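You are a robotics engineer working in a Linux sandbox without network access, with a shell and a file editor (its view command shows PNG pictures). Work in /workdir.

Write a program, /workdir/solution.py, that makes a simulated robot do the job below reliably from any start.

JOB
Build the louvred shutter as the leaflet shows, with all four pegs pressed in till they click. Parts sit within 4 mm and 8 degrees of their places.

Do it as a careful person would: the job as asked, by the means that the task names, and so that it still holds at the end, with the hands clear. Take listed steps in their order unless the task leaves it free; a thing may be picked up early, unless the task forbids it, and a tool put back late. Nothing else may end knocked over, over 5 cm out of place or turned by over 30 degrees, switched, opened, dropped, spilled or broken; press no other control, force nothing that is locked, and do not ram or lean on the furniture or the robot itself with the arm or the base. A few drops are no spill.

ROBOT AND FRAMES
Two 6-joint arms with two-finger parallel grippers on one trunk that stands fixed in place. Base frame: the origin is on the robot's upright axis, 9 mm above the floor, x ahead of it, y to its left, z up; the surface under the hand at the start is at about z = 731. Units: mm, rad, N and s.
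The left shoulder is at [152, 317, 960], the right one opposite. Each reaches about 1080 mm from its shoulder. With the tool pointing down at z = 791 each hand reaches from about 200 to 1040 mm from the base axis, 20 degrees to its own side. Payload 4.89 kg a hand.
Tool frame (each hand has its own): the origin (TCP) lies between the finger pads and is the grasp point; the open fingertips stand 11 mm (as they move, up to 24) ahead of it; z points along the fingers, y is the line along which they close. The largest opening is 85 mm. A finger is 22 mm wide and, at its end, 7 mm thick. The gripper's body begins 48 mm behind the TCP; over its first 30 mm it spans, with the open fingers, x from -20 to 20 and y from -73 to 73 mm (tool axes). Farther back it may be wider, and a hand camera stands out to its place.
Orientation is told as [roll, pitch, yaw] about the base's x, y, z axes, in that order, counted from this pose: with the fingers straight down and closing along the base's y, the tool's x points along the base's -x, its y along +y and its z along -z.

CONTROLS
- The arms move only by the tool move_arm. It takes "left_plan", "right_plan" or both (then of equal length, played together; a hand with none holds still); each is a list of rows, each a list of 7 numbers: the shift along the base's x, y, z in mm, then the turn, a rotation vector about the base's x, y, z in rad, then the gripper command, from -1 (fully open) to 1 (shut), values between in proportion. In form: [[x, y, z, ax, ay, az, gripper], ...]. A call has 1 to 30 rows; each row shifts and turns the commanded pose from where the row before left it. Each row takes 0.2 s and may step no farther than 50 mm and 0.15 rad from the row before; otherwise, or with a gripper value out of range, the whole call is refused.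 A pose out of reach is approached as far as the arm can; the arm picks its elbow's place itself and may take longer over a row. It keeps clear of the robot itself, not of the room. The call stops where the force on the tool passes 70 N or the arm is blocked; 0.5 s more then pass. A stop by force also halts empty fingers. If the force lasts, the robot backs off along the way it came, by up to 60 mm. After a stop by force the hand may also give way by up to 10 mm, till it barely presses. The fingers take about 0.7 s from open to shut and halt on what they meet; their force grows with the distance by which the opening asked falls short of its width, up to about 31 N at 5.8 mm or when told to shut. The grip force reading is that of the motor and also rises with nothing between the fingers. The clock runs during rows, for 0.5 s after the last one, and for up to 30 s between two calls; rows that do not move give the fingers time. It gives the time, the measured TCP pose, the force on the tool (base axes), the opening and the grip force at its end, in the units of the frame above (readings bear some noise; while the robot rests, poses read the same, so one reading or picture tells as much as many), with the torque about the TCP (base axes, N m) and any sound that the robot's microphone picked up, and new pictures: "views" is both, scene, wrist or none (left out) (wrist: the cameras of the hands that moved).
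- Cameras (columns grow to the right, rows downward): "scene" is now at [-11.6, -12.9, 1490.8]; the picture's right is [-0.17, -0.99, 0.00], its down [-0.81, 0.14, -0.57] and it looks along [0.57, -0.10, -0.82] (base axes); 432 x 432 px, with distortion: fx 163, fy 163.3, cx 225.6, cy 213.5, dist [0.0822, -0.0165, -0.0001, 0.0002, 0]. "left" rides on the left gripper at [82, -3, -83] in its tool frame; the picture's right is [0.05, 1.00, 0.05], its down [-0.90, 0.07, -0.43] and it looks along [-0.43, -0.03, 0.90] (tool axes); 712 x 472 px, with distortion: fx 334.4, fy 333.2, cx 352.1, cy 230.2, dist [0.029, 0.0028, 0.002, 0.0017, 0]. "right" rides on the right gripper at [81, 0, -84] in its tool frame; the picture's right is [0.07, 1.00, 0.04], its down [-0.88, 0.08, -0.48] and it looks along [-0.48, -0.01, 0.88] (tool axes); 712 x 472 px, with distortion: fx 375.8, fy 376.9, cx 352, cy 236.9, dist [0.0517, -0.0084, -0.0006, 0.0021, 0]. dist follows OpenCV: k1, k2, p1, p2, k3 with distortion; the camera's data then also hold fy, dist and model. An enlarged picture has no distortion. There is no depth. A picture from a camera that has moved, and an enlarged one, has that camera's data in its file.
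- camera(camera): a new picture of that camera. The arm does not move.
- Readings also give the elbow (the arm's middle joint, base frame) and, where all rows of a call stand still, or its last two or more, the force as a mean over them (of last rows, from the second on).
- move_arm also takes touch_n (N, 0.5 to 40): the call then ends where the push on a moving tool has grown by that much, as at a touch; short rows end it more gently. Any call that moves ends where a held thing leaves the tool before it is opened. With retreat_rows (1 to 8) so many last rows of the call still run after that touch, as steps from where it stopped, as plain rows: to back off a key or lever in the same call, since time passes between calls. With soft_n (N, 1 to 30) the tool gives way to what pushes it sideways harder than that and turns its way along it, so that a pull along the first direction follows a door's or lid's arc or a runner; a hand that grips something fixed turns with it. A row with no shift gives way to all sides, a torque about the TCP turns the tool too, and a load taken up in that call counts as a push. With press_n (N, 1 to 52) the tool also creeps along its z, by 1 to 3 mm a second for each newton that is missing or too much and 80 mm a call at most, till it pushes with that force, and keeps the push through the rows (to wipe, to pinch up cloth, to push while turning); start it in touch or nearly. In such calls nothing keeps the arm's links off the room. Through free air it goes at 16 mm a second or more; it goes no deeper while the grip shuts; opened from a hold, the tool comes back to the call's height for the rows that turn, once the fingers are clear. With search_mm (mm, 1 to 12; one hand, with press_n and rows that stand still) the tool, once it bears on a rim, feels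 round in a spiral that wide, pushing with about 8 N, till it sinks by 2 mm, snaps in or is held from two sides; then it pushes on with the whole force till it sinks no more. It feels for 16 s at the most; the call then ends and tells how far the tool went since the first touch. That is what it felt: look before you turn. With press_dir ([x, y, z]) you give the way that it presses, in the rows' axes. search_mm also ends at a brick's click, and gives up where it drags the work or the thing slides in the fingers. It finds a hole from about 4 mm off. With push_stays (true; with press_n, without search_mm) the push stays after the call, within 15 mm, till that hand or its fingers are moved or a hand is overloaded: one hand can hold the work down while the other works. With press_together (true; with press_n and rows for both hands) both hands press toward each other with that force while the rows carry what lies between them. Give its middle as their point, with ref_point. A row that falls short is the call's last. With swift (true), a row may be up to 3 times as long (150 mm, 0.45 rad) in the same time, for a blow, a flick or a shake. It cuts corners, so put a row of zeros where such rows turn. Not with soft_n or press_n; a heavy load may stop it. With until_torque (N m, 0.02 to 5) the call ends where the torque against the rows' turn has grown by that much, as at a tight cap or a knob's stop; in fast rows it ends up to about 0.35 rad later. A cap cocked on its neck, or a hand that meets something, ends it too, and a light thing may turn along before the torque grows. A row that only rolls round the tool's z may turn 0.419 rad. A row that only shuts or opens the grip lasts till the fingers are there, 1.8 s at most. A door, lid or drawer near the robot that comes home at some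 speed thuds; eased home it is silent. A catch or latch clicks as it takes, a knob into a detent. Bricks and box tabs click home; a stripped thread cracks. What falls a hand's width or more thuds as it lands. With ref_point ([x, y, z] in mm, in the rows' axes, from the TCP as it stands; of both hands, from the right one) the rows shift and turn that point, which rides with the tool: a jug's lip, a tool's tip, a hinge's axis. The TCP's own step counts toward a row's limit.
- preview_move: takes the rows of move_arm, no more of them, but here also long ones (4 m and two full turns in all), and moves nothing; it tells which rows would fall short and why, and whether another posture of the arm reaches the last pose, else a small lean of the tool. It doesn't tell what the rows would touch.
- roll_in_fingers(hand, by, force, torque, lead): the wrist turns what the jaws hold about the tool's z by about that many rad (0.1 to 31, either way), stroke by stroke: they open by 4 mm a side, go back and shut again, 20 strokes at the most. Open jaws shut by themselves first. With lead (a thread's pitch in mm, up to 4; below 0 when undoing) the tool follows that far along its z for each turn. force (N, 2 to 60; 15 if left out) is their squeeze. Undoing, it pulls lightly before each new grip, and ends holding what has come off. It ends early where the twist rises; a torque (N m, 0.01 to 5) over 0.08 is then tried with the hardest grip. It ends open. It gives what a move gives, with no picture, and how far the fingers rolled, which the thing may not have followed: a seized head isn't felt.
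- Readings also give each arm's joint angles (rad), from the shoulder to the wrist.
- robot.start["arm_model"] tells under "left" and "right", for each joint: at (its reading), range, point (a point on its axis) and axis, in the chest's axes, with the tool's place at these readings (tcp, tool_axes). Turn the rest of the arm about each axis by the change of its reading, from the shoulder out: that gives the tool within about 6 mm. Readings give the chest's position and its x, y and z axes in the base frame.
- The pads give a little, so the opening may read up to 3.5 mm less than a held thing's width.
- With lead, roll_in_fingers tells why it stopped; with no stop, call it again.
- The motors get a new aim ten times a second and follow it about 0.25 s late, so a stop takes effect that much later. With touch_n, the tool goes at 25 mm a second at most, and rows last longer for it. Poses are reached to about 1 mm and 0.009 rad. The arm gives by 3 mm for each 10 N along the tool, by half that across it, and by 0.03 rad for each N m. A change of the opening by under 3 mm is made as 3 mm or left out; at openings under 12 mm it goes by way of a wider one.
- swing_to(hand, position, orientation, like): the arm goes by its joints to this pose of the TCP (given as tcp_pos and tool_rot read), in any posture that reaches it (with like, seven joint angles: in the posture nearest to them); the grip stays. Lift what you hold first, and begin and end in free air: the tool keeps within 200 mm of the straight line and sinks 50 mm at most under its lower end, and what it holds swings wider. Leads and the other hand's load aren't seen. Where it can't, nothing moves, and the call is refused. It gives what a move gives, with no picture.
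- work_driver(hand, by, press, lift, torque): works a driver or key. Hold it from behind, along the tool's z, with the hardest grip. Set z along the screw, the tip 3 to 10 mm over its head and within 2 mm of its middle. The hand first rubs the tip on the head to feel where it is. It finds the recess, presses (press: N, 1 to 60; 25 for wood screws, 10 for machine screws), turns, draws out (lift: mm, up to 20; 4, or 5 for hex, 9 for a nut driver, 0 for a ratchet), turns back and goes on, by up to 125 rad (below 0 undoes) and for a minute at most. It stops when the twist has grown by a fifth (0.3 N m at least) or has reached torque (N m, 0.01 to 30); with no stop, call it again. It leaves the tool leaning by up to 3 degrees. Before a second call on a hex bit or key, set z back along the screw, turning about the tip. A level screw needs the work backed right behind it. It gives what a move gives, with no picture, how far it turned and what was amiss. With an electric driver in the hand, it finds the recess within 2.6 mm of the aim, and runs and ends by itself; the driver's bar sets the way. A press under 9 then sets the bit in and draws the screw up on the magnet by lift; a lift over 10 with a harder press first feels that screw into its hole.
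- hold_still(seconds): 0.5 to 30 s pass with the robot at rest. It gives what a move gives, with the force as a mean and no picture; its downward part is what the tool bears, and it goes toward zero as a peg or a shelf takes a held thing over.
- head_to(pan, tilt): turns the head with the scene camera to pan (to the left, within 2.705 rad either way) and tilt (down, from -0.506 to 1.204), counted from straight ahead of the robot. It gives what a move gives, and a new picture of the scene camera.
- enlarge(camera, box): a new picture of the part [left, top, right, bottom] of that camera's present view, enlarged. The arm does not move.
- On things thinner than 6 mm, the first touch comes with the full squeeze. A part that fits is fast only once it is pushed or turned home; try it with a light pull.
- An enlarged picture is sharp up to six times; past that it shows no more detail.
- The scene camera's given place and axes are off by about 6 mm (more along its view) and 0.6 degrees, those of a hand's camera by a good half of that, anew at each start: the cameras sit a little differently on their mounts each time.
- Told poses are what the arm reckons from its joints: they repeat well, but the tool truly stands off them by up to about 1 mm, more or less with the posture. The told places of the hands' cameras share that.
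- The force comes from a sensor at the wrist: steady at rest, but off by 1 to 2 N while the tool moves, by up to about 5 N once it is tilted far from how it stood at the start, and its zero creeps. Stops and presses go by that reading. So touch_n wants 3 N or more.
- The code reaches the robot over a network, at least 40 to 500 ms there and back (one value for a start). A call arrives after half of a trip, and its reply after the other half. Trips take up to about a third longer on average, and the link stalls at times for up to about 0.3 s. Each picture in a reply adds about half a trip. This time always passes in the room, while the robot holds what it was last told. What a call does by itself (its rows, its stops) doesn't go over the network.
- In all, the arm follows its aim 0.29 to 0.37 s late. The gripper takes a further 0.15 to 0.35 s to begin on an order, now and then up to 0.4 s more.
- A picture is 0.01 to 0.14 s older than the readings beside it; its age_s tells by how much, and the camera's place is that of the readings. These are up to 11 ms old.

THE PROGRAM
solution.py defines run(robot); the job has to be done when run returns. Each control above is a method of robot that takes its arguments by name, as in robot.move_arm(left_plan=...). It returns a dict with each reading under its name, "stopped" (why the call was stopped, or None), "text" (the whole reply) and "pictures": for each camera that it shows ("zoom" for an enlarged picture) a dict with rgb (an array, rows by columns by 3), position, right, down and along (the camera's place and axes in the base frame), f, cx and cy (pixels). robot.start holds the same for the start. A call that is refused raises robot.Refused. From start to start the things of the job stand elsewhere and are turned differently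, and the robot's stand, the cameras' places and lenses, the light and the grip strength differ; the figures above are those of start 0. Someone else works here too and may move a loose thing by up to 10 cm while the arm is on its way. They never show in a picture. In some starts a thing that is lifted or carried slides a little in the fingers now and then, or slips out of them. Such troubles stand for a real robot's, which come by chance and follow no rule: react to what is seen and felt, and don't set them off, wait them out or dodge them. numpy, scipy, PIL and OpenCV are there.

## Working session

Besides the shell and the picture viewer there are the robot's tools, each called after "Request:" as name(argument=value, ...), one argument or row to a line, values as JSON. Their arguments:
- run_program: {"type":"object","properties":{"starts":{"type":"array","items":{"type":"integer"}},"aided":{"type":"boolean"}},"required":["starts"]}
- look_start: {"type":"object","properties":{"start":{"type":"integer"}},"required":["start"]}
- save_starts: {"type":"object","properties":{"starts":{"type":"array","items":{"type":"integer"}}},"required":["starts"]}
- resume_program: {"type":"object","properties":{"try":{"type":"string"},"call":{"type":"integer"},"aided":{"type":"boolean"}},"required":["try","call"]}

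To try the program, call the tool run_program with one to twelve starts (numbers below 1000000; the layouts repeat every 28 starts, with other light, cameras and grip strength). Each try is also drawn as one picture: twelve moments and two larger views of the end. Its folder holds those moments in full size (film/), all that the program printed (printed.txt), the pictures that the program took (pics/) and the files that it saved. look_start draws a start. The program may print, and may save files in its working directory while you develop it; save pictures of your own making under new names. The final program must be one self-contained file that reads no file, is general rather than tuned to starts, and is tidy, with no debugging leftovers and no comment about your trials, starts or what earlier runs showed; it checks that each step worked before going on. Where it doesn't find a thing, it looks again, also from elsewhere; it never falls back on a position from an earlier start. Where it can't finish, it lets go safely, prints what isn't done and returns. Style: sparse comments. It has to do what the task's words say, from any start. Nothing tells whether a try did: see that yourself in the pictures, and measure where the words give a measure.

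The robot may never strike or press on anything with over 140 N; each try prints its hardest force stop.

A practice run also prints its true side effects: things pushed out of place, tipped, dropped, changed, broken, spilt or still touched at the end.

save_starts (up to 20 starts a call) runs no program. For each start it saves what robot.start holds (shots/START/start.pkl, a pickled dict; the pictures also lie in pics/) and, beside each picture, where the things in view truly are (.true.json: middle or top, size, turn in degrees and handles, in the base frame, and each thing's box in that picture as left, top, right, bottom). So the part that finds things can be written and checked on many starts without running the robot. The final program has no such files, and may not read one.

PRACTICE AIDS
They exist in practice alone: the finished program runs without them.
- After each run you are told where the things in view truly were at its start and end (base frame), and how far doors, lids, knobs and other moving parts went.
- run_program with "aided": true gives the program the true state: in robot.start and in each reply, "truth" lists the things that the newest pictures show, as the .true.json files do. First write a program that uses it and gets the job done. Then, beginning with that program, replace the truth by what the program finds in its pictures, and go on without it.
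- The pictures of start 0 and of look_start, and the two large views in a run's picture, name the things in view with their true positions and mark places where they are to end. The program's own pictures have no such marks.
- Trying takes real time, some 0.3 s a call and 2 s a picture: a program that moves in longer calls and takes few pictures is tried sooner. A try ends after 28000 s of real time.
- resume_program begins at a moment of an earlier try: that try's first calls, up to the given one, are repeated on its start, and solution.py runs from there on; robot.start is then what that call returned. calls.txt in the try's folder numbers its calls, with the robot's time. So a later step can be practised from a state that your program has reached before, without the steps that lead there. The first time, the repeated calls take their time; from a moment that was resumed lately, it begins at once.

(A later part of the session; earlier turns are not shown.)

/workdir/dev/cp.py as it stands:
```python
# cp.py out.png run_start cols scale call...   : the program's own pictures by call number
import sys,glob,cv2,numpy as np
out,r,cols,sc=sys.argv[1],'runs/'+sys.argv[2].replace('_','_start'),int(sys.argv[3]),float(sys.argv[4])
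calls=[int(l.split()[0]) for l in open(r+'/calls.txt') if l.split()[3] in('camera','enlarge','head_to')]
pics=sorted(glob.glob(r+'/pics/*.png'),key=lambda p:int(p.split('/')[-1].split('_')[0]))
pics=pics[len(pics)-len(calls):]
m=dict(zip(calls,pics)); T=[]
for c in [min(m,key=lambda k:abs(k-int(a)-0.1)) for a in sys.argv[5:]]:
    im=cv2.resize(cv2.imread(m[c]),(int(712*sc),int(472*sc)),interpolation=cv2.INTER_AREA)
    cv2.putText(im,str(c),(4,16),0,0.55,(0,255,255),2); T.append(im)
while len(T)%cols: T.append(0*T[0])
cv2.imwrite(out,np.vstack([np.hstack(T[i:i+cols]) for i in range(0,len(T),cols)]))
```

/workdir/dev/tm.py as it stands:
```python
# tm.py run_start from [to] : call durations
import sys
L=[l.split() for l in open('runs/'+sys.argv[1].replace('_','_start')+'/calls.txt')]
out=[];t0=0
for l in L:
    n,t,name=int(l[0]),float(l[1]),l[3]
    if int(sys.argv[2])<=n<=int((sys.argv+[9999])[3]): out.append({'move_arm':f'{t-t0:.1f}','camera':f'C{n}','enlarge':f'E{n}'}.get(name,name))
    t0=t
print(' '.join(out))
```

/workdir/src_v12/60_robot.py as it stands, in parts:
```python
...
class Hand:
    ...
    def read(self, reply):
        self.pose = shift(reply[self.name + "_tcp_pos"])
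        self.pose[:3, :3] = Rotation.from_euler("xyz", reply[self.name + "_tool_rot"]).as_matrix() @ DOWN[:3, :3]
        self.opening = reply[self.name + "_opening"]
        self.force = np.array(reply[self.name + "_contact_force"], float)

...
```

```bash
cd /workdir && cat src/55_grasps.py; sed -n 1,174p src/40_shapes.py | grep -n -i -A12 "^SLAT\|^RACK\|^HANDLES"
```

```text
# ------------------------------------------------------------------- grasps

def pinches(face, width, tilts, offsets, depths, sides=(1,), rolls=(0,), cost=0, by_corner=False):
    """Tool poses, costs and widths for gripping, across its x, a face that looks along its z.

    The offsets place the fingers' middle line on the face, or else their lowest corner.
    """
    tilt, offset, depth, side, roll = grid(np.radians(tilts), offsets, depths, sides, np.radians(rolls)).T
    sunk = (depth - 11 * abs(np.sin(tilt))) / np.cos(tilt)
    aim = offset - by_corner * (sunk * np.sin(tilt) - 11 * np.sign(tilt) * np.cos(tilt))
    attitudes = turn(Y, roll) @ turn(X, tilt) @ turn(Z, side * np.pi / 2) @ DOWN
    costs = cost + (offset / 45) ** 2 + 2.5 * (1 - depth / depths[0]) + 50 * abs(roll)
    return face @ shift(np.outer(aim, Y)) @ attitudes @ shift(np.outer(sunk - fingertip(width), Z)), costs, np.full(len(costs), width)


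def peg_pinches(face, width, *args, **options):
    """Of some pinches, those whose pads cover enough of a peg's head or of its stem alone, the scantier at a higher cost."""
    poses, costs, widths = pinches(face, width, *args, **options)

    def under_pads(points, margin):
        x, _, z = np.moveaxis(place(inv(poses), points), -1, 0)
        return (np.minimum(11 - abs(x), fingertip(width) - z) > margin).sum(1)

    covered = under_pads(np.outer(np.arange(5, 16.5, 0.5) if width == 16 else np.arange(-15, 5, 0.5), Z), 1) / 2
    good = (covered > 2) & ((width == 16) | (under_pads(grid(range(-7, 8), (0,), (5,)), -1.5) == 0))
    return poses[good], (costs + np.maximum(6.5 - covered, 0))[good], widths[good]


def upward(poses):
    """The steepest way that runs along the pads."""
    closing = poses[..., :3, 1]
    return 60 * unit(Z - closing[..., 2:] * closing)


class Kind:
    """How a kind of part is gripped and brought home.

    It goes in with a grip as wide as the first grasps; the others only serve to hand it over. Shorts are the
    distances from its seat at which it may be let go, and marks are points by which its place in the hand shows.
    """

    def __init__(self, name, shape, seats, flips, grasps, shorts, hover, marks):
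        self.name, self.shape, self.seats, self.flips = name, shape, seats, flips
        self.grasps, self.costs, self.widths = map(np.concatenate, zip(*grasps))
        self.width = self.widths[0]
        self.shorts, self.hover, self.marks = np.array(shorts), hover, np.array(marks)

    def offsets(self, seat, pose):
        return place(inv(seat) @ pose, self.marks) - self.marks

    def way_out(self, seat, goals):
        return np.maximum(self.hover - goals[..., 2, 3:], 30) * seat[:3, 2]


PEG_LENGTH = 38
HALF_TURNS = turn(np.array((0 * Z, X, Y, Z)), np.pi)
SLATS = Kind("slat", SLAT, SLAT_SEATS, HALF_TURNS,
             [pinches(shift(20 * Z), 6, range(-70, 71, 10), (-70, -45, -20, 0, 20, 45, 70), (22, 12)),
              pinches(axes_pose(3 * X, Z, X), 40, (0,), (-78, -60, -40, -20, 20, 40, 60, 78), (10, 7.5, 5.4)),
              pinches(axes_pose(3 * X, Z, X), 40, (-40, -20, 20, 40), (-78, -50, -20, 20, 50, 78), (14, 10))],
             shorts=(1.5, 10, 18, 26, 31), hover=55, marks=((0, -88, 20), (0, 88, 20)))
STRIPS = Kind("strip", STRIP, STRIP_SEATS, HALF_TURNS,
              [pinches(axes_pose(6 * Z, Y, Z), 40, range(-40, 41, 10), range(-60, 61, 15), (7, 4.5)),
               pinches(axes_pose(6 * Z, Y, Z), 40, (-20, 0, 20), (-50, -25, 0, 25, 50), (12, 9.5), rolls=(-14, -8, 8, 14), cost=15),
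               pinches(axes_pose(6 * Z, Y, Z), 40, (-20, 0, 20), (-100, -80, 80, 100), (10,), cost=32),
               pinches(axes_pose(20 * Y, Z, Y), 12, (-40, -20, 0, 20, 40), (-100, -70, -45, -20, 20, 45, 70, 100), (22, 13))],
              shorts=(1, 2, 3), hover=14, marks=((-100, 0, 6), (100, 0, 6)))
PEGS = Kind("peg", PEG, shift(HOLES + 7 * Z), headings(0, 15),
            [peg_pinches(axes_pose(21 * Z, Y, Z), 16, range(-50, 51, 10), (0,), (14, 12)),
             peg_pinches(axes_pose((8, 0, 11.5), -Y, X), 16, range(25, 70, 5), (0,), (14.5, 12.5), (-1, 1)),
             peg_pinches(axes_pose((8, 0, 15.5), -Y, X), 16, range(25, 70, 10), (0,), (14.5,), (-1, 1), cost=4),
             peg_pinches(axes_pose(12 * Z, -Y, X), 16, range(-45, 61, 15), (-2.5, 2), (5, 3), (-1, 1), (0, 7.5), cost=6, by_corner=True),
             peg_pinches(axes_pose(-19 * Z, Y, -Z), 8, range(-40, 41, 20), (0,), (14, 11)),
             peg_pinches(axes_pose(-12 * Z, -Y, X), 8, range(-60, 16, 15), (0, 5), (4.5, 3), (-1, 1), (0, 7.5), cost=4, by_corner=True),
             peg_pinches(axes_pose((4, 0, -12), -Y, X), 8, range(-48, 25, 8), (0,), (10.5, 8.5), (-1, 1)),
             pinches(axes_pose(8 * X, Z, X), PEG_LENGTH, (0,), (-6, -3, 0, 3, 6), (14.5, 12, 10), cost=12)],
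            shorts=(6, 12, 15), hover=31, marks=((0, 0, -19), (0, 0, 19)))
KINDS = SLATS, STRIPS, PEGS
PRESS_TILTS = np.radians(np.arange(-50, 51, 10))
PRESSES = turn(Y, PRESS_TILTS) @ DOWN @ shift(np.outer(10.5 * np.sign(PRESS_TILTS), X) - fingertip(0) * Z)
SLIDES = np.array([shift((x, 0, 15 + z)) @ turn(Y, a) @ shift(-15 * Z) for x, z, a in grid((-8, 0, 8), (0, 7), (-0.3, -0.15, 0, 0.15, 0.3))])
PROBES = 1.6 * np.sqrt(np.arange(14))[:, None] * turn(Z, 2.4 * np.arange(14))[:, :3, 0]
DRAGS = np.concatenate([far * headings(0, 45)[:, :3, 0] for far in (12, 25, 45, 75, 110)])
HANDOVER = 25
ON_RAIL = 2, 2, 1, 0.01, 0.01, 0.02
HANDLES = {FRAME: [pinches(shift((x, 0, 46)), 24, (-30, 0, 30), (-40, 0, 40), (14,), (-1, 1)) for x in (-148, 148)],
           RACK: [pinches(axes_pose((0, y, 24), Y, Z), 12, (-30, 0, 30), range(-108, 109, 36), (11,), (-1, 1)) for y in (-68, 68)],
           TRAY: [pinches(shift((55, 0, 36)), 30, (-30, 0, 30), (-60, 0, 60), (14,), (-1, 1))]}


140:SLAT_SEATS = [shift((30 * k - 105, 0, 23.3)) @ turn(Y, SLOT_LEAN) for k in range(8)]
141-STRIP_SEATS = [shift((0, y, 48)) for y in (-96, 96)]
142-
143-FRAME = frame_shape()
144-STRIP, STRIP_ON_EDGE, LAID_STRIP = strip_shapes()
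145:SLAT = Slab(Box(np.eye(4), (3, 88, 20)), teal, 1.6, 4)
146-STRIP.ends, STRIP_ON_EDGE.ends, SLAT.ends = (X, -X), (X, -X), (Y, -Y)
147-PEG_STEM, PEG_HEAD = ((-19, 2), (-15, 3.85), (5, 3.85)), ((5, 8), (16.5, 8), (19, 6))
148-PEG, KNOB = Turned([PEG_STEM, PEG_HEAD], 1.5), Turned([PEG_HEAD], 1.5)
149-LEAFLET = Slab(Box(shift(4 * Z) @ turn(Y, 0.48) @ shift(148.5 * Z), (0.9, 210, 148.5)), white, 0, 12)
150:RACK = board_shape([Box.between((-139, -105, 0), (139, 105, 10)), *both_sides((-139, 62, 10), (139, 74, 24), (1, -1, 1))])
151-TRAY = board_shape([Box.between((-100, -145, 0), (100, 145, 10)), Box.between((40, -110, 10), (70, 110, 36)),
152-                    *both_sides((-85, 53, 10), (15, 63, 18), (1, -1, 1))], grid((55,), (-90, -30, 30, 90), (36,)))
153-SURFACES = np.array((0, 10, 18, 24, 50))
154-
155-
156-class Part:
157-    def __init__(self, shape, pose):
158-        self.shape, self.pose = shape, pose
159-
160-    def boxes(self):
161-        return [box.moved(self.pose) for box in self.shape.boxes]
162-
```

```bash
cd /workdir && awk '/plan_pick right \[ 952.8/,/fill DONE 1/' runs/048_start2087/log.txt | grep -v fit_frame | cut -c1-260; ls runs/048_start2087 | head -30; python dev/tm.py 048_2087 53 70; python dev/tm.py 047_2087 53 70
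```

```text
[53 101s r122] plan_pick right [ 952.8 -170.8  765.6] grasp 116 [  0.  -20.7  23.8] w6 tilt 16 cam [ 0.1 -1.  -0.2]
[59 140s r148] feel left [ 0.  -0.4  0.8] F[ 0.8 -0.9  0.7]
[60 142s r150] jaws right 0 -> 7.2 at [ 948.3 -190.5  788.2] tilt 15 cam [ 0.1 -1.  -0.2]
[62 144s r155]   fit check_hold SLAT 0.49 d [ 0.1 -0.6  0.2] r[ 0.3 -0.8  0.3] true [-0.2 -2.   0.5]
[65 156s r171]   fit measure_hold SLAT 0.45 d [ -1.  -14.9  -7.4] r[-16.2   3.7  -0.2] true [0.8 1.  6.1]
[67 165s r182]   fit check_hold SLAT 0.55 d [-0.1  0.6  2.2] r[ 1.1 -0.3 -0. ] true [ 0.5 -0.2  3.1]
[70 174s r194]   fit measure_hold SLAT 0.83 d [  0.6 -10.5   2.1] r[-18.1  -1.8   0.4] true [ 0.7 -0.1  0.5]
[72 178s r199] feel left [ 0.1 -0.2  0.7] F[ 0.9 -1.6  1.2] load [-80.3   3.2  59.6]
[73 180s r201] feel left [-0.6 -1.  -0. ] F[ 0.6 -2.1  0.8] load [-80.9  -0.3  60.2]
[74 181s r203] feel left [0.7 1.  0.7] F[ 1.4 -1.3  1.6] load [-83.1  -1.   53.8]
[75 184s r209] feel left [ 0.3 -0.3 -0.1] F[ 0.9 -2.2  1.1] load [-105.    0.   25.]
[76 184s r210]   fit check_hold SLAT 0.66 d [-0.2 -0.   0. ] r[-0.  -0.5  0. ] true [ 0.9  0.3 -0.4]
[77 186s r213] jaws right 13 -> 12.7 at [777.  196.6 778.9] tilt 36 cam [-1.   0.  -0.1]
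[80 193s r219]   fit sitting SLAT 0.97 d [-0.2 -0.  -1. ] r[0.  0.6 0. ] true [ 0.9  0.  -0.3]
[80 193s r219] fill DONE 1
calls.txt
f053_rested.pkl
f053_stray.pkl
f062_check_hold.pkl
f065_measure_hold.pkl
f067_check_hold.pkl
f070_fit_frame.pkl
f070_measure_hold.pkl
f076_check_hold.pkl
f080_fit_frame.pkl
f080_sitting.pkl
f085_close_in.pkl
f090_check_hold.pkl
f093_fit_frame.pkl
f095_fit_frame.pkl
f095_sitting.pkl
f114_stray.pkl
f124_rested.pkl
f124_stray.pkl
f128_close_in.pkl
f137_measure_hold.pkl
f143_check_hold.pkl
f146_check_hold.pkl
f146_fit_frame.pkl
f152_check_hold.pkl
f156_fit_frame.pkl
f156_sitting.pkl
f166_check_hold.pkl
f169_measure_hold.pkl
f171_fit_frame.pkl
C53 31.3 C55 1.8 C57 2.3 2.6 2.0 2.0 C62 6.1 C64 5.8 8.6 C67 4.2 C69 4.1
C53 33.2 C55 1.8 C57 2.5 2.6 2.0 2.0 C62 6.8 C64 4.3 C66 3.9 3.3 1.4 1.2
```

```bash
cd /workdir && cat src/60_robot.py src/70_bench.py
```

```text
# ------------------------------------------------------------------- robot

class Camera:
    def __init__(self, robot, name, hands, hand=None):
        self.robot, self.name, self.hands, self.hand = robot, name, hands, hand
        self.lens = View(robot.start["pictures"][name])
        self.bracket = inv(hand.pose) @ self.lens.told if hand else None
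        self.mount = np.zeros(6)

    def told(self):
        return self.hand.pose @ self.bracket if self.hand else self.lens.told

    def view(self, reply, key):
        view = View(reply["pictures"][key])
        view.pose = nudged(view.told, self.mount)
        view.blinds = [box for hand in self.hands for box in hand.blinds()]
        return view

    def look(self):
        return self.view(self.robot.camera(camera=self.name), self.name)

    def enlarge(self, middle, share):
        half = self.lens.size / 2 * np.clip(share, 1 / 6, 1)
        middle = np.clip(middle, half, self.lens.size - half)
        box = np.r_[middle - half, middle + half].tolist()
        return self.view(self.robot.enlarge(camera=self.name, box=box), "zoom")

    def zoom(self, points, margin):
        """A picture that shows the points with a margin in mm."""
        pose = nudged(self.told(), self.mount)
        around = np.reshape(points, (-1, 1, 3)) + margin * np.r_[pose[:3, :2].T, -pose[:3, :2].T]
        pixels = np.clip(self.lens.project(around.reshape(-1, 3), pose), 0, self.lens.size)
        share = (np.ptp(pixels, axis=0) / self.lens.size).max()
        return self.look() if share > 0.9 else self.enlarge((pixels.min(0) + pixels.max(0)) / 2, share)

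    def frames(self, points, opening):
        """Whether points, given in the tool's axes, show in this hand camera."""
        pose = nudged(self.bracket, self.mount)
        return self.lens.inside(self.lens.project(points, pose), 25) & ~hidden(points, at(pose), hand_boxes(opening), 1)


class Hand:
    def __init__(self, robot, name, side, hands):
        self.robot, self.name = robot, name
        self.linkage = Linkage(side, (60, 420 * side, 960))
        self.read(robot.start)
        self.camera = Camera(robot, name, hands, self)
        self.asked = WIDEST
        self.touched = self.clicked = False
        self.load = self.hold = self.width = self.lost_at = self.way_out = None

    def read(self, reply):
        self.pose = shift(reply[self.name + "_tcp_pos"])
        self.pose[:3, :3] = Rotation.from_euler("xyz", reply[self.name + "_tool_rot"]).as_matrix() @ DOWN[:3, :3]
        self.opening = reply[self.name + "_opening"]
        self.force = np.array(reply[self.name + "_contact_force"], float)

    def arm_boxes(self, pose):
        return [Box(shift(centre), np.full(3, 0.8 * radius)) for centre, radius in zip(*self.linkage.spheres(pose))]

    def blinds(self):
        return [box.moved(self.pose) for box in hand_boxes(self.opening)] + self.arm_boxes(self.pose)

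    def carried(self):
        return Part(self.load, self.pose @ self.hold).boxes() if self.load else []

    def bulk(self):
        return self.blinds() + self.carried() + [CAMERA_BODY.moved(self.pose)]

    def gap(self, poses, opening, boxes, laden=False):
        """The room that hand and arm would have at each pose, less a margin."""
        points, radii = hand_spheres(opening)
        if laden and self.load:
            load = place(self.hold, self.load.hull)
            points, radii = np.r_[points, load], np.r_[radii, np.zeros(len(load))]
        joints, girths = self.linkage.spheres(poses)
        return np.minimum(clearance(place(poses, points), 1.1 * radii + 0.4, boxes), clearance(joints, girths + 12, boxes))

    def play(self, poses, rest=0, **options):
        """Moves through the poses, one row each, and gives the last reply."""
        poses = np.concatenate([self.pose[None], poses])
        poses = np.concatenate([poses, np.repeat(poses[-1:], rest, 0)])
        rows = np.c_[(*step_between(poses[:-1], poses[1:]), np.full(len(poses) - 1, 1 - 2 * self.asked / WIDEST))].round(6)
        for first in range(0, len(rows), 30):
            reply = self.robot.move_arm(**{self.name + "_plan": rows[first:first + 30].tolist()}, **options)
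            self.read(reply)
            self.clicked |= "snap" in str(reply.get("heard"))
            if self.load and (self.opening < self.width - 4.5 or "left the tool" in (reply["stopped"] or "")):
                self.load, self.lost_at = None, at(self.pose)
                raise Setback("a part slipped from the fingers")
            if reply["stopped"]:
                break
        return reply

    def line(self, target, pace=30, rest=0, **options):
        move, rotation = step_between(self.pose, target)
        move, rotation = move.round(), rotation * (length(rotation) > 0.006)  # the arm takes no finer steps
        count = int(max(length(move), 250 * length(rotation)) / pace) + 1
        share = np.arange(1, count + 1)[:, None] / count
        return self.play(stepped(self.pose, share * move, share * rotation), rest, **options)

    def feel(self, target, force=4):
        """Moves gently till something is touched, and gives the distance that was left."""
        self.touched = bool(self.line(target, 4, touch_n=force)["stopped"])
        return length(at(target) - at(self.pose))

    def swing_in(self):
        linkage, now = self.linkage, self.linkage.posture(self.pose)
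        if linkage.side * now[0] > linkage.outmost + 0.03:
            self.play(paced(linkage.route([now, np.r_[linkage.side * linkage.outmost, now[1:]]]), 25))

    def jaws(self, opening):
        self.asked = min(opening, WIDEST)
        self.play(self.pose[None], 1)

    def take(self, part, width):
        self.load, self.width = part.shape, width
        self.hold = self.squared(inv(self.pose) @ part.pose)

    def squared(self, hold):
        """The nearest hold in which the part lies true between the pads."""
        closing = hold[1, :3]
        gripped = unit(closing * (1, 1, 0)) if self.load is PEG and self.width != PEG_LENGTH else unit(closing.round())
        return stepped(hold, -hold[1, 3] * Y, np.cross(hold[:3, :3] @ gripped, Y))

    def could_hold(self, hold):
        hull = self.load.hull
        return length(place(hold, hull) - place(self.squared(hold), hull)).max() < (7 if self.load is STRIP else 3)

    def release(self, extra):
        self.load = None
        self.jaws(self.width + extra)

    def back_out(self):
        way, self.way_out = self.way_out, None
        if way is not None:
            self.line(shift(way) @ self.pose, 12)


# ------------------------------------------------------------ getting about

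USUAL_TABLE = 740


class Bench:
    """The robot, what it knows of the table, and how it gets about there."""

    def __init__(self, robot):
        self.robot = robot
        self.hands = []
        self.hands += [Hand(robot, "left", 1, self.hands), Hand(robot, "right", -1, self.hands)]
        self.scene = Camera(robot, "scene", self.hands)
        self.bearing = robot.start["head pan, tilt"][0]
        self.table = USUAL_TABLE
        self.frame = None
        self.fixtures, self.loose, self.doubted = {}, [], {}
        self.built = []  # posed in the frame's axes
        self.hauled = {}
        self.grips = []  # those tried since the last part went home
        self.barren = []  # where a close look showed no peg
        self.setbacks = 0
        self.rng = np.random.default_rng(0)

    def parts(self, *but):
        standing = [part for part in (self.frame, *self.fixtures.values(), *self.loose) if part and part not in but]
        return standing + [Part(part.shape, self.frame.pose @ part.pose) for part in self.built if part not in but]

    def boxes(self, *but):
        return [box for part in self.parts(*but) for box in part.boxes()]

    def obstacles(self, *but):
        return self.boxes(*but) + [Box.between((300, -2000, 0), (2000, 2000, self.table))]

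    def other(self, hand):
        return self.hands[hand is self.hands[0]]

    def laden(self):
        return [hand for hand in self.hands if hand.load]

    def varied(self, costs):
        """Costs with some chance mixed in after setbacks, so that a bad choice isn't repeated."""
        return costs * (1 + 0.25 * max(self.setbacks - 1, 0) * self.rng.random(np.shape(costs)))

    def dither(self):
        return np.clip(self.setbacks - 1, 0, 4) * self.rng.uniform(-0.4, 0.4, 3) * (1, 1, 0)

    def way_to(self, hand, target):
        """The room to spare on the lowest free way to a pose, and the poses along it."""
        linkage = hand.linkage
        boxes = self.obstacles() + self.other(hand).bulk()
        ends = linkage.posture(np.array([hand.pose, target]))
        routes = []
        for height, farthest in ((0, 2000), (130, 2000), (200, 2000), (200, 620), (300, 620), (240, 500), (380, 500)):
            lifted = np.maximum(ends, np.r_[-9, 0, self.table + height, -9, -9, -9])
            drawn_in = np.minimum(lifted, np.r_[9, farthest, 2000, 9, 9, 9])
            poses = linkage.route([ends[0], lifted[0], *drawn_in, lifted[1], ends[1]])
            from_ends = np.minimum(length(at(poses) - at(hand.pose)), length(at(poses) - at(target)))
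            gaps = hand.gap(poses, max(hand.opening, hand.asked), boxes, True)
            excess = (gaps - np.minimum(0.2 * from_ends, 25)).min()
            if linkage.spare_reach(poses[1:], max(STEEPEST, *linkage.raised(ends)) + 0.05, 0.1).min() > -8:
                routes.append((excess, poses))
                if excess > min(gaps[0] - 2, gaps[-1] - 2, 5):
                    break
        return max(routes, key=lambda r: r[0], default=(-np.inf, None))

    def travel(self, hand, target, rest=1):
        hand.swing_in()
        excess, poses = self.way_to(hand, target)
        if excess < -12:
            raise Setback("no free way for the arm")
        reply = hand.play(paced(poses, 30 if hand.load else 45), rest)
        if "forearm" in (reply["stopped"] or ""):
            hand.linkage.outmost -= 0.15
            hand.swing_in()
        if reply["stopped"] or length(at(hand.pose) - at(target)) > 6:
            raise Setback(reply["stopped"] or "the arm fell short")

    def park(self, hand):
        linkage = hand.linkage
        home = linkage.pose(np.array((linkage.side * (linkage.outmost - 0.05), 500, self.table + 210, 0, 0, 0)))
        if length(at(home) - at(hand.pose)) > 40:
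            self.travel(hand, home, 0)

    def go(self, hand, target, opening=WIDEST):
        if not self.other(hand).load:
            self.park(self.other(hand))
        hand.asked = 0 if hand.load else opening
        self.travel(hand, target)

    def attitudes(self, hand, point, angles):
        """Tool orientations near a point, for rows of pitch, lean and roll."""
        pan = hand.linkage.posture(shift(point) @ DOWN)[0]
        return turn(Z, pan) @ turn(Y, angles[:, 0]) @ turn(X, angles[:, 1]) @ turn(Z, angles[:, 2]) @ DOWN

    def viewpoint(self, hand, target, distance, sight, roll, wide):
        """The cost and pose of a look at a point along about a line of sight, with a direction along the picture's width."""
        linkage, bracket = hand.linkage, hand.camera.bracket
        staying = self.other(hand).bulk() if self.other(hand).load else []
        angles = grid(np.arange(-0.9, 0.7, 0.15), np.arange(-0.9, 1.0, 0.15), np.arange(-2.8, 2.9, 0.4))
        poses, ray = self.attitudes(hand, target, angles), bracket[:3, :3] @ unit((0, -0.15, 1))
        poses[:, :3, 3] = target - place(poses, at(bracket) + distance * ray)
        costs = length(poses[:, :3, :3] @ ray - unit(sight)) + 0.05 * length(angles[:, :2])
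        costs += 0.05 * abs(angles[:, 2] - linkage.posture(hand.pose)[5]) if roll is None else 0.4 * abs(angles[:, 2] - roll)
        costs += 0.5 * length(np.cross(poses[:, :3, 1], wide))
        screens = [box for box in self.boxes() + staying if box.distance(target) > 0]
        costs = self.varied(costs + 0.2) + 0.5 * hidden(at(poses @ bracket), target, screens)
        folded = linkage.posture(poses)[:, 1] < 240
        costs[folded | (linkage.spare_reach(poses) < 3)] = np.inf
        for best in np.array_split(np.argsort(costs), 8):
            free = hand.gap(poses[best], hand.opening if hand.load else WIDEST, self.obstacles() + staying, True) > 25
            for k in best[free][:24:6]:
                if np.isinf(costs[k]) or self.way_to(hand, poses[k])[0] > (-5 if staying else -np.inf):
                    return costs[k], poses[k]
        return np.inf, hand.pose

    def peer(self, target, distance, sight=-Z, roll=None, hands=None, wide=0 * X):
        """Brings the better placed hand's camera to bear on a point, and gives that camera."""
        options = [(*self.viewpoint(hand, target, distance, sight, roll, wide), hand) for hand in hands or self.laden() or self.hands]
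        cost, pose, hand = min(options, key=lambda o: o[0] + length(at(o[1]) - at(o[2].pose)) / 3000)
        if np.isinf(cost):
            raise OutOfSight("no view of the place")
        self.go(hand, pose)
        return hand.camera

    def overview(self):
        """Enlarged scene pictures of the table's width."""
        for hand in self.hands:
            if not hand.load:
                self.park(hand)
        lens = self.scene.lens
        return [self.scene.enlarge(lens.centre + lens.focal * (x, 0), 0.5 * lens.focal[0] / lens.size[0])
                for x in (-0.63, -0.21, 0.21, 0.63)]
```

```bash
cd /workdir && python dev/tm.py 047_2087 53 205 && python dev/cp.py v/a.png 047_2087 3 0.7 55 57 62 64 66 79 81 86 101
```

```text
C53 33.2 C55 1.8 C57 2.5 2.6 2.0 2.0 C62 6.8 C64 4.3 C66 3.9 3.3 1.4 1.2 1.9 2.8 C73 1.7 1.8 4.9 C77 12.4 1.3 C80 1.7 C82 2.4 2.6 1.7 2.0 C87 6.7 C89 1.6 1.5 1.2 1.8 2.8 C95 1.5 1.9 5.1 C99 11.8 1.3 C102 1.8 C104 2.6 2.6 1.7 2.0 C109 5.6 C111 1.3 1.5 1.0 1.9 2.8 C117 2.5 1.8 3.0 C121 7.9 C123 1.7 C125 2.4 2.6 1.9 2.0 C130 5.8 C132 1.6 1.5 1.3 1.6 2.8 C138 1.7 1.9 3.8 C142 9.1 C144 1.8 C146 2.5 2.6 1.8 2.0 C151 5.7 C153 1.6 1.4 1.3 1.8 2.6 C159 1.8 1.8 3.1 C163 6.0 C165 1.8 C167 2.5 2.6 1.9 2.0 C172 5.6 C174 1.7 1.4 1.2 1.8 2.6 C180 1.8 1.8 3.1 C184 3.8 C186 7.3 2.1 2.6 1.9 2.8 1.8 2.1 3.8 C195 2.7 C197 5.3 E199 E200 E201 E202 3.8 C204 4.9
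```

View /workdir/v/a.png

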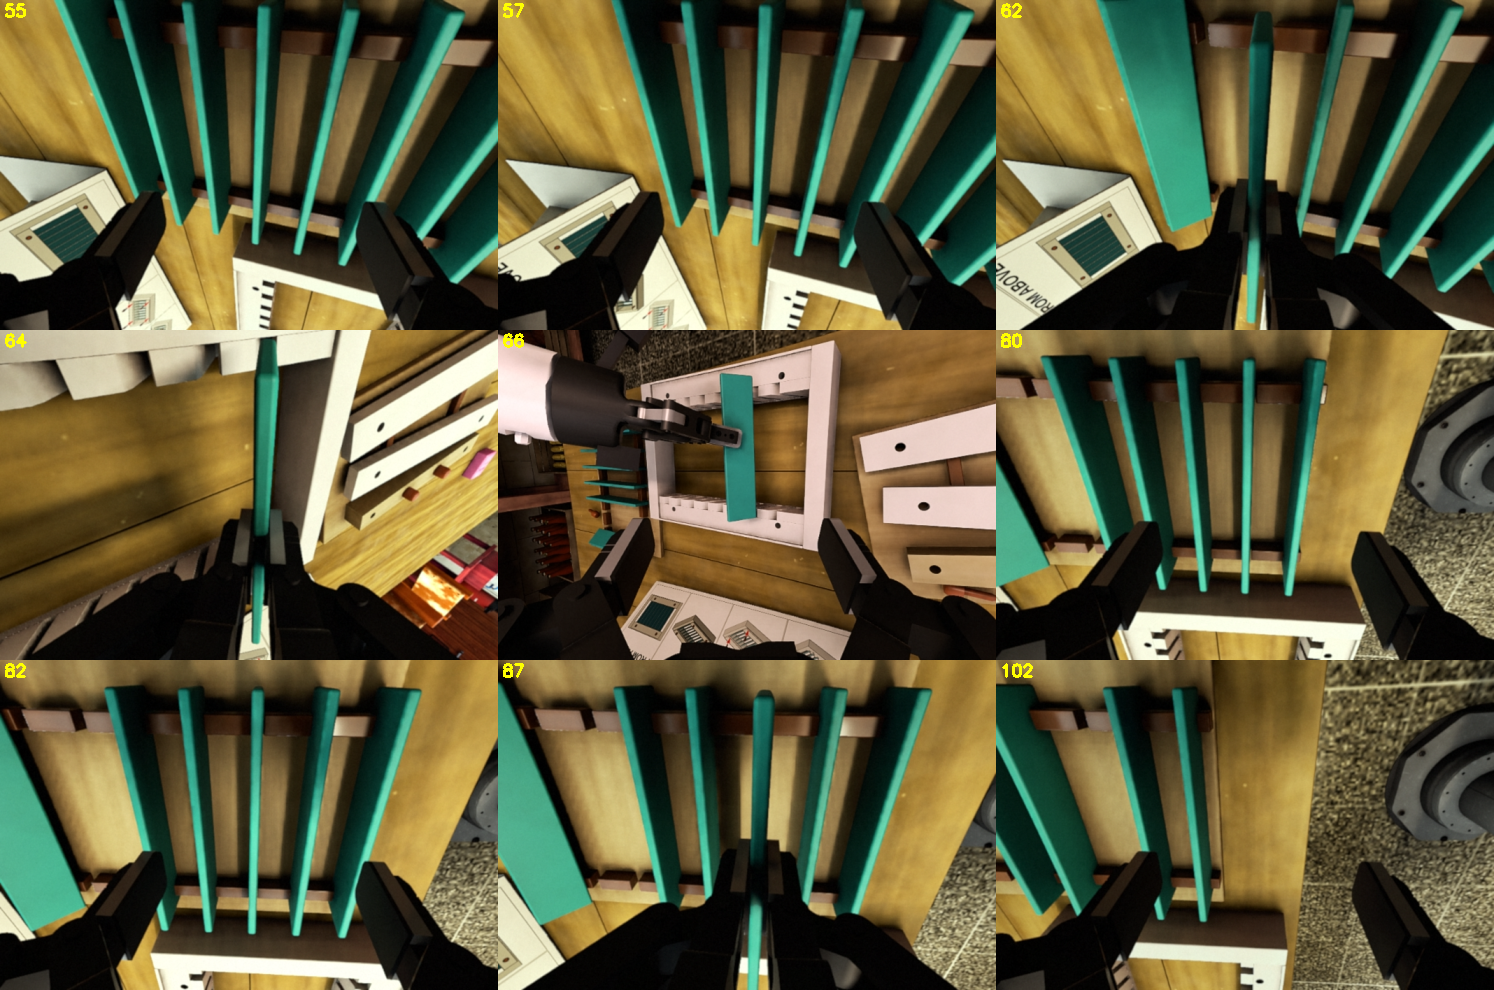

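```bash
cd /workdir && cat > dev/t60.py <<'E'
import glob,re,numpy as np
R=[]
for f in sorted(glob.glob('runs/0[1-4]*/log.txt')):
    L=open(f).read().split('\n'); cur=None
    for l in L:
        m=re.search(r'plan_pick \w+ \[\s*(\S+)\s+(\S+)\s+(\S+)\s*\] grasp (\d+) .* w6 tilt (\d+)',l)
        if m: cur=(int(m[4]),int(m[5])); continue
        m=re.search(r'jaws \w+ 0 -> (\S+) at .* tilt (\d+)',l)
        if m and cur:
            t=abs(cur[0]//14*10-70); lean=lambda a:np.degrees(np.arccos(min(1,np.cos(np.radians(a))/np.cos(np.radians(t)))))
            R.append((f.split('/')[1],t,lean(cur[1]),lean(int(m[2])),float(m[1]))); cur=None
A=np.array([r[1:] for r in R]); print(len(A))
k=A[:,0]<=10
print(np.histogram(A[k,1],[0,2,4,6,8,10,15,90])[0],np.histogram(A[k,2],[0,2,4,6,8,10,15,90])[0])
print([(r[0],r[1],round(r[2]),round(r[3]),r[4]) for r in R if r[1]<=10 and r[3]>6 or r[4]>6.7])
E
python dev/t60.py; sed -n 1,150p src/50_seeing.py
```

```text
896
[320   4  14   4   6   2  20] [329   2  12   3   1   3  20]
[('014_start23', 0, 20, 20, 6.1), ('014_start23', 0, 20, 20, 6.1), ('014_start23', 10, 28, 28, 6.1), ('014_start23', 10, 28, 28, 6.1), ('014_start23', 0, 20, 20, 6.1), ('014_start23', 0, 20, 20, 6.1), ('014_start23', 10, 28, 28, 6.1), ('014_start5', 0, 20, 20, 6.1), ('014_start5', 0, 20, 20, 6.1), ('014_start5', 10, 28, 28, 6.1), ('017_start24', 10, 36, 36, 6.1), ('018_start311', 0, 9, 8, 6.4), ('018_start318', 10, 35, 36, 6.0), ('018_start318', 0, 39, 39, 6.0), ('018_start320', 10, 35, 36, 6.1), ('018_start329', 0, 39, 39, 6.0), ('020_start342', 0, 56, 56, 6.0), ('020_start342', 10, 36, 37, 6.0), ('020_start345', 10, 35, 36, 5.9), ('020_start345', 30, 0, 0, 40.0), ('020_start345', 30, 0, 0, 40.0), ('020_start351', 0, 5, 5, 7.2), ('023_start337', 30, 12, 0, 40.0), ('023_start407',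 10, 10, 8, 6.4), ('024_start407', 10, 38, 36, 5.9), ('027_start436', 0, 7, 7, 6.0), ('034_start2032', 10, 35, 37, 6.0), ('034_start2033', 10, 11, 14, 8.0), ('035_start2046', 0, 9, 8, 6.3), ('035_start2047', 0, 9, 12, 7.5), ('048_start2087', 10, 13, 11, 7.2)]
# ------------------------------------------------------------------ seeing

def harmonics(angle, signed):
    return np.stack([f(n * angle) for n in ((1, 3) if signed else (2, 4)) for f in (np.cos, np.sin)], -1) * (0.8, 0.8, 0.6, 0.6)


def edge_field(image, colour):
    """Strength and direction of edges: those that lead out of a colour, or any if none is given."""
    values = colour(image)[..., None] if colour else np.log(image + 20)
    gx, gy = (ndimage.gaussian_filter(values, (1, 1, 0), order) for order in ((0, 1, 0), (1, 0, 0)))
    if colour:
        strength = np.hypot(gx, gy)
        return harmonics(np.arctan2(-gy, -gx)[..., 0], True) * strength / np.hypot(strength, 0.15)
    gx, gy = (g - ndimage.gaussian_filter(g, (1.5, 1.5, 0)) for g in (gx, gy))
    double = ndimage.gaussian_filter(np.stack([(gx * gx - gy * gy).sum(-1), 2 * (gx * gy).sum(-1)], -1), (0.7, 0.7, 0))
    return harmonics(heading(double) / 2, False) * (length(double) / (length(double) + 0.0015))[..., None]


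def sweep(views, shape, stances, centre, half, cell, block=400, apart=30, others=(), by_colour=True):
    """Slides the shape, in each stance, over a level area. Gives (score, pose) of the best places."""
    eye, count = at(views[0].pose), np.maximum(np.ceil(2 * np.ones(2) * half / block), 1).astype(int)
    colour = shape.colour if by_colour else None
    side = np.ceil(2 * np.ones(2) * half / count / cell).astype(int)
    reach = max(length(box.corners()).max() for box in shape.boxes)
    slant = (length((centre - eye)[:2]) + np.max(half)) / (eye[2] - centre[2])
    pad = int(reach * np.hypot(1, min(slant, 1.5)) / cell) + 3
    origin = centre - cell * np.r_[side * count / 2 + pad, 0]
    columns, rows = side * count + 2 * pad
    ground = origin + cell * np.stack([*np.meshgrid(np.arange(columns), np.arange(rows)), np.zeros((rows, columns))], -1)
    field, best_margin = np.zeros((rows, columns, 4), np.float32), np.zeros((rows, columns))
    for view in views:
        pixels = view.project(ground)
        margin = ndimage.distance_transform_cdt(np.pad(view.sees(ground, others), 1))[1:-1, 1:-1]
        smooth = cv2.GaussianBlur(view.image, None, max(0.4 * cell / view.pixel_mm(centre), 0.5))
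        use = margin > np.maximum(best_margin, 2)
        field[use], best_margin[use] = edge_field(view.sample(pixels, smooth), colour)[use], margin[use]

    def dropped(points):
        return (eye + (points - eye) * ((centre[2] - eye[2]) / np.minimum(points[:, 2] - eye[2], -1))[:, None])[:, :2]

    scores = np.zeros((count[1] * side[1], count[0] * side[0]), np.float32)
    choice = np.zeros(scores.shape, int)
    for i, j in grid(range(count[0]), range(count[1])).astype(int) * side:
        window = np.ascontiguousarray(field[j:j + side[1] + 2 * pad, i:i + side[0] + 2 * pad])
        middle = origin[:2] + cell * (np.array((i, j)) + side / 2 + pad)
        here = np.s_[j:j + side[1], i:i + side[0]]
        for k, stance in enumerate(stances if window.any() else ()):
            pose = shift((*middle, 0)) @ stance
            p, along, out = np.swapaxes(shape.outline(place(inv(pose), eye)), 0, 1)
            spots, normals = edge_normals(lambda q: dropped(place(pose, q)), p, along, out)
            spots = np.clip((spots - middle) / cell + pad, 0, 2 * pad).round().astype(int)
            low, high = spots.min(0), spots.max(0)
            kernel = np.zeros((*(high - low + 1)[::-1], 4), np.float32)
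            np.add.at(kernel, tuple((spots - low).T[::-1]), harmonics(heading(normals), colour) / len(p))
            score = cv2.matchTemplate(window[low[1]:high[1] + side[1], low[0]:high[0] + side[0]], kernel, cv2.TM_CCORR)
            choice[here][score > scores[here]] = k
            scores[here] = np.maximum(scores[here], score)
    peaks = np.argwhere((scores == ndimage.maximum_filter(scores, int(2 * apart / cell) | 1)) & (scores > 0.1))
    peaks = sorted(peaks, key=lambda ji: -scores[tuple(ji)])[:80]
    return [(scores[j, i], shift(ground[j + pad, i + pad] * (1, 1, 0)) @ stances[choice[j, i]]) for j, i in peaks]


def edge_normals(project, points, along, out):
    spots = project(points)
    normals = unit(project(points + 0.2 * along) - spots)[:, ::-1] * (1, -1)
    return spots, normals * np.sign((normals * (project(points + 0.2 * out) - spots)).sum(-1, keepdims=True))


class Match:
    """Where a view shows the edges of a shape that is expected within reach mm of a pose."""

    def __init__(self, view, shape, pose, reach, others=()):
        edges = shape.outline(place(inv(pose), at(view.pose)))
        for sideways in (-1.5, 1.5):
            edges = edges[view.sees(place(pose, edges[:, 0] + sideways * edges[:, 2]), others)]
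        self.view, self.points, self.outward, self.sought = view, edges[:, 0], edges[:, 2], len(edges)
        spots, self.normals = edge_normals(lambda q: view.project(place(pose, q)), *np.swapaxes(edges, 0, 1))
        self.scale = np.maximum(view.depth(place(pose, self.points)), 20) / view.focal[0]
        pitch = np.maximum(reach / self.scale / 8, 0.5)
        steps = np.arange(-14, 15)
        across = (pitch[:, None] * self.normals)[:, None, None]
        lines = spots[:, None, None] + across * steps[:, None] + across[..., ::-1] * (1, -1) * np.arange(-2, 3)[:, None, None]
        profile = view.sample(lines).mean(1)
        slope = length(ndimage.gaussian_filter1d(profile, 1, 1, 1))
        contrast = np.maximum(slope - ndimage.uniform_filter1d(slope, 15, 1), 0) / (length(profile) + 20)
        merit = contrast / (contrast + 0.03) * (slope == ndimage.maximum_filter1d(slope, 3, 1))
        if shape.colour:
            inside = shape.colour(profile)
            inside = np.exp(2 * (inside - inside.max(1, keepdims=True))) if shape.colour is white else inside
            step = np.roll(inside, 3, 1) - np.roll(inside, -3, 1) * (0.6 if shape.colour is teal else 1)
            merit *= np.clip(step + 0.6 * (shape.colour is reddish), 0, 1)
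        k = np.argmax((merit * np.exp(-(steps / 10) ** 2))[:, 4:-4], 1) + 4
        n = np.arange(len(k))
        before, peak, after = slope[n, k - 1], slope[n, k], slope[n, k + 1]
        fine = np.clip(0.5 * (after - before) / np.maximum(2 * peak - before - after, 1e-6), -0.5, 0.5)
        self.pixels = spots + self.normals * (pitch * (steps[k] + fine))[:, None]
        self.trust = ramp(merit[n, k], 0.1, 0.35) * view.inside(self.pixels)
        self.blur = 0.25 + 0.35 * self.scale

    def misses(self, pose, camera=None):
        """Distances from the found edges, in units of their accuracy."""
        return ((self.view.project(place(pose, self.points), camera) - self.pixels) * self.normals).sum(-1) * self.scale / self.blur

    def agreeing(self, pose, camera=None):
        return self.trust * np.exp(-(self.misses(pose, camera) / 2) ** 2)


def solve(misses, trust, spread, start, softness):
    """Robust least squares with a prior of the given spread around zero."""
    x = start.copy()
    for _ in range(4):
        r = misses(x)
        J = np.stack([(misses(x + 0.001 * step) - r) / 0.001 for step in np.diag(spread)], 1)
        w = 0.2 * trust / (1 + (r / softness) ** 2) ** 2
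        x -= spread * np.linalg.solve(J.T @ (w[:, None] * J) + np.eye(len(x)), J.T @ (w * r) + x / spread)
    return x


def fit(views, shape, pose, spread, reach=6, others=()):
    """Lays the shape on its edges. The spread tells how far it may be off, along and about its own axes.

    Gives the pose and the share of its visible outline that the views confirm, marked down for each end that they don't.
    """
    spread, d = np.array(spread, float), np.zeros(6)
    shape = STRIP_ON_EDGE if shape is STRIP and abs(pose[2, 1]) > 0.8 else shape
    for width in np.geomspace(max(reach, 1.2), 1.2, 3 + (reach > 3) + (reach > 8)):
        matches = [Match(view, shape, nudged(pose, d), width, others) for view in views]
        if sum(m.sought for m in matches) < 12:
            return pose, 0.0
        d = solve(lambda x: np.concatenate([m.misses(nudged(pose, x)) for m in matches]),
                  np.concatenate([m.trust for m in matches]), spread, d,
                  np.maximum(width / np.concatenate([m.blur for m in matches]), 2.5))
    pose = nudged(pose, d)
    support = np.concatenate([m.agreeing(pose) for m in matches]).mean()
    matches = [Match(view, shape, pose, 3.5, others) for view in views if shape.ends]
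    for end in shape.ends:
        trust = np.concatenate([m.trust[m.outward @ end > 0.3] for m in matches])
        support *= np.interp(trust.mean(), (0.1, 0.4), (0.5, 1)) if len(trust) > 2 else 1
    return pose, support


def ranked(views, shape, found, others=()):
    """Some (pose, support) pairs, the likeliest first. A pose that shows little of the shape counts for less."""
    def merit(pose, support):
        return support * np.sqrt(sum(Match(view, shape, pose, 1.2, others).agreeing(pose).sum() for view in views))

    return sorted(found, key=lambda pair: -merit(*pair))


def sliding(shape, normal, play, wobble=0.6, rise=0.6):
```

```bash
cd /workdir && sed -n 1,138p src/40_shapes.py; cat src/30_views.py; cat dev/show.py
```

```text
# ------------------------------------------------------------------ shapes

def ramp(v, low, high):
    return np.clip((v - low) / (high - low), 0, 1)


def white(rgb):
    top = rgb.max(-1) + 1
    return ramp(rgb.min(-1) / top, 0.52, 0.74) * 1.25 * np.log(np.maximum(top / 50, 1))


def teal(rgb):
    cool = rgb[..., 1:].min(-1)
    return ramp((cool - rgb[..., 0]) / (rgb.max(-1) + 12), 0.13, 0.3)


def reddish(rgb):
    r, g, b = np.moveaxis(rgb, -1, 0) + 10
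    return 4 * np.log(np.maximum(r / g / 1.25, 1)) * ramp((g - b + 6) / (abs(r - b) + 6), -0.02, 0.06)


def rim(corners, spacing, up=Z):
    """Edge samples (point, tangent, outward) round a face whose corners run anticlockwise."""
    rows = []
    for a, b in zip(np.array(corners, float), np.roll(corners, -1, 0)):
        count = max(round(length(b - a) / spacing), 4 if length(b - a) > 1.9 else 1)
        rows += [(a + (b - a) * (k + 0.5) / count, unit(b - a), np.cross(unit(b - a), up)) for k in range(count)]
    return np.array(rows)


def hole_rim(centre, side=1):
    return rim(centre + 4.3 * turn(Z, -side * np.arange(16) * np.pi / 8)[:, :3, 0], 2, side * Z)


def face_rim(box, up, spacing):
    a = np.roll(abs(up), 1)
    b = np.cross(up, a)
    corners = np.array([up + a + b, up - a + b, up - a - b, up + a - b]) * box.half
    return rim(place(box.pose, corners), spacing, box.pose[:3, :3] @ up)


class Solid:
    """Boxes that are known in pictures by the rims of some of their faces."""

    ends = ()

    def __init__(self, boxes, colour, rims):
        self.boxes, self.colour, self.edges = boxes, colour, np.concatenate(rims)
        self.hull = self.edges[::4, 0]

    def outline(self, eye):
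        p, along, out = np.swapaxes(self.edges, 0, 1)
        return self.edges[((unit(eye - p) * np.cross(out, along)).sum(-1) > 0.25) & ~hidden(p, eye, self.boxes)]


class Slab(Solid):
    """A box with rounded edges that is known by its silhouette."""

    def __init__(self, box, colour, rounding, spacing):
        core, self.rounding = Box(box.pose, box.half - rounding), rounding
        super().__init__([box], colour, [face_rim(core, s * up, spacing) for up in (X, Y, Z) for s in (-1, 1)])

    def outline(self, eye):
        p, along, out = np.swapaxes(self.edges, 0, 1)
        away = unit(np.cross(along, eye - p))
        last_seen = (((eye - p) * np.cross(out, along)).sum(-1) > 0) & (((eye - p) * out).sum(-1) <= 0)
        return np.stack([p + self.rounding * away, along, away], 1)[last_seen]


class Turned:
    """A round shape about z, made of convex pieces given as (height, radius) lists."""

    ends = ()

    def __init__(self, pieces, spacing):
        spokes = turn(Z, np.arange(40) * np.pi / 20)[:, :3, 0]
        self.clouds = [np.concatenate([z * Z + r * spokes for z, r in piece]) for piece in pieces]
        self.boxes = [Box.between(c.min(0), c.max(0)) for c in self.clouds]
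        self.hull = np.concatenate(self.clouds)[::10]
        self.colour, self.spacing = reddish, spacing

    def outline(self, eye):
        axes = axes_pose(eye, (0.3, 0.5, 0.8), -eye)[:3, :3]

        def flat(points):
            q = (points - eye) @ axes
            return (q[:, :2] / q[:, 2:] * length(eye)).astype(np.float32)

        rings = [c[cv2.convexHull(flat(c), returnPoints=False)[:, 0]] for c in self.clouds]
        rows = []
        for ring in rings:
            closed = np.concatenate([ring, ring[:1]])
            run = np.r_[0, np.cumsum(length(np.diff(flat(closed), axis=0)))]
            marks = np.arange(0, run[-1], self.spacing)
            k = np.searchsorted(run, marks, "right") - 1
            along = closed[k + 1] - closed[k]
            p = closed[k] + along * ((marks - run[k]) / (run[k + 1] - run[k]))[:, None]
            out = unit(np.cross(unit(along), eye - p))
            out *= np.sign((out * (p - ring.mean(0))).sum(-1, keepdims=True))
            clear = np.ones(len(p), bool)
            for other in map(flat, rings):
                side, to = np.roll(other, -1, 0) - other, flat(p + 0.5 * out)[:, None] - other
                left = side[:, 0] * to[..., 1] > side[:, 1] * to[..., 0]
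                clear &= left.any(1) & ~left.all(1)
            rows.append(np.stack([p, np.cross(out, unit(eye - p)), out], 1)[clear])
        return np.concatenate(rows)


def both_sides(low, high, mirror):
    return [Box.between(low, high), Box.between(np.multiply(low, mirror), np.multiply(high, mirror))]


def frame_shape():
    boxes = (both_sides((136, -120, 0), (160, 120, 46), (-1, 1, 1))
             + both_sides((-136, 76, 0), (136, 116.5, RAIL_TOP), (1, -1, 1))
             + both_sides((-136, 116.5, 0), (136, 120, 46), (1, -1, 1)))
    teeth = [(seat[0, 3] + x, y, RAIL_TOP) for seat in SLAT_SEATS for x, y in ((6.7, 76), (6.7, 89), (19.3, 89), (19.3, 76))]
    side = np.array([(-136, 76, RAIL_TOP), *teeth, (136, 76, RAIL_TOP)])
    window = rim([*side, *side[::-1] * (1, -1, 1)], 6)
    window[abs(window[:, 0, 0]) > 135.9, 0, 2] = 46
    outer = face_rim(Box.between((-160, -120, 0), (160, 120, 46)), Z, 6)
    return Solid(boxes, white, [window, outer, *map(hole_rim, HOLES)])


def strip_shapes():
    """A strip that lies flat, one on edge, and one on the frame, where it is white on white but for its holes."""
    box = Box(np.eye(4), (135, 20, 6))
    holes = [hole_rim(np.array((x, 0, 6 * s)), s) for x in (-100, 100) for s in (-1, 1)]
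    faces = [face_rim(box, up, 5) for up in (Z, -Z, Y, -Y)]
    return (Solid([box], white, rims) for rims in (faces[:2] + holes, faces + holes, holes[1::2]))


def board_shape(boxes, holes=()):
    return Solid(boxes, None, [*(face_rim(box, Z, 6) for box in boxes), *map(hole_rim, holes)])


SLOT_LEAN = np.radians(35)
RAIL_TOP = 42
# ---------------------------------------------------------------- pictures

class View:
    """A picture with its camera's data."""

    def __init__(self, picture):
        self.image = np.asarray(picture["rgb"], np.float32)
        u, _, v = np.linalg.svd(np.stack([picture[k] for k in ("right", "down", "along")], 1))
        self.told = shift(picture["position"])
        self.told[:3, :3] = u @ v
        self.pose = self.told
        self.focal = np.array([picture["f"], picture.get("fy", picture["f"])], float)
        self.centre = np.array([picture["cx"], picture["cy"]], float)
        self.dist = np.array(picture.get("dist", np.zeros(5)), float)
        self.size = np.array(self.image.shape[1::-1])
        self.blinds = []

    def bend(self, xy):
        k1, k2, p1, p2 = self.dist[:4]
        x, y = xy[..., 0], xy[..., 1]
        r = np.minimum(x * x + y * y, 3.0)
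        gain = 1 + k1 * r + k2 * r * r
        return np.stack([x * gain + 2 * p1 * x * y + p2 * (r + 2 * x * x),
                         y * gain + p1 * (r + 2 * y * y) + 2 * p2 * x * y], -1)

    def depth(self, points):
        return (points - at(self.pose)) @ self.pose[:3, 2]

    def project(self, points, pose=None):
        pose = self.pose if pose is None else pose
        q = (points - at(pose)) @ pose[:3, :3]
        xy = q[..., :2] / np.maximum(q[..., 2:], 1)
        return (self.bend(np.clip(xy, -5, 5)) if self.dist.any() else xy) * self.focal + self.centre

    def pixel_mm(self, point):
        return max(self.depth(point), 20) / self.focal[0]

    def inside(self, pixels, margin=2):
        return ((pixels >= margin) & (pixels <= self.size - 1 - margin)).all(-1)

    def sees(self, points, others=()):
        seen = self.inside(self.project(points)) & (self.depth(points) > 20)
        seen[seen] = ~hidden(points[seen], at(self.pose), self.blinds, 1.5) & ~hidden(points[seen], at(self.pose), others)
        return seen

    def sample(self, pixels, image=None):
        image = self.image if image is None else image
        flat = np.asarray(pixels, np.float32).reshape(-1, 2)
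        padded = np.concatenate([flat, np.zeros((1024 - len(flat) % 1024, 2), np.float32)]).reshape(-1, 1024, 2)
        values = cv2.remap(image, padded, None, cv2.INTER_LINEAR, borderMode=cv2.BORDER_REPLICATE)
        return values.reshape((-1,) + image.shape[2:])[:len(flat)].reshape(np.shape(pixels)[:-1] + image.shape[2:])


"""show.py out.png scale pkl... : overlays of dumped fits"""
import sys; sys.path.insert(0,'/workdir/dev')
from data import *
def unpack(f):
    d=pickle.load(open(f,'rb')); vs=[]
    for p in d['views']:
        v=View.__new__(View); v.__dict__.update(p); v.image=cv2.imdecode(np.frombuffer(p['image'],np.uint8),1).astype(np.float32); v.blinds=[Box(*b) for b in p['blinds']]; vs.append(v)
    d['views']=vs; d['others']=[Box(*b) for b in d['others']]
    for k in('parts','built'): d[k]=[Part(globals()[n],P) for n,P in d[k]]
    d['name']=d['shape']; d['shape']=globals().get(d['shape']) or dressed(d['built'])
    return d
if __name__=='__main__':
    ims=[]
    for f in sys.argv[3:]:
        d=unpack(f)
        for v in d['views']:
            im=bgr(v)
            try: drawm(im,v,d['shape'],d['P'],d['others'])
            except Exception as e: print(e)
            cv2.putText(im,f[-28:]+f" {d['sup']:.2f}",(5,18),0,.55,(0,255,255),2); ims.append(im)
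    sheet(ims,sys.argv[1],2 if len(ims)<5 else 3,float(sys.argv[2]))
```

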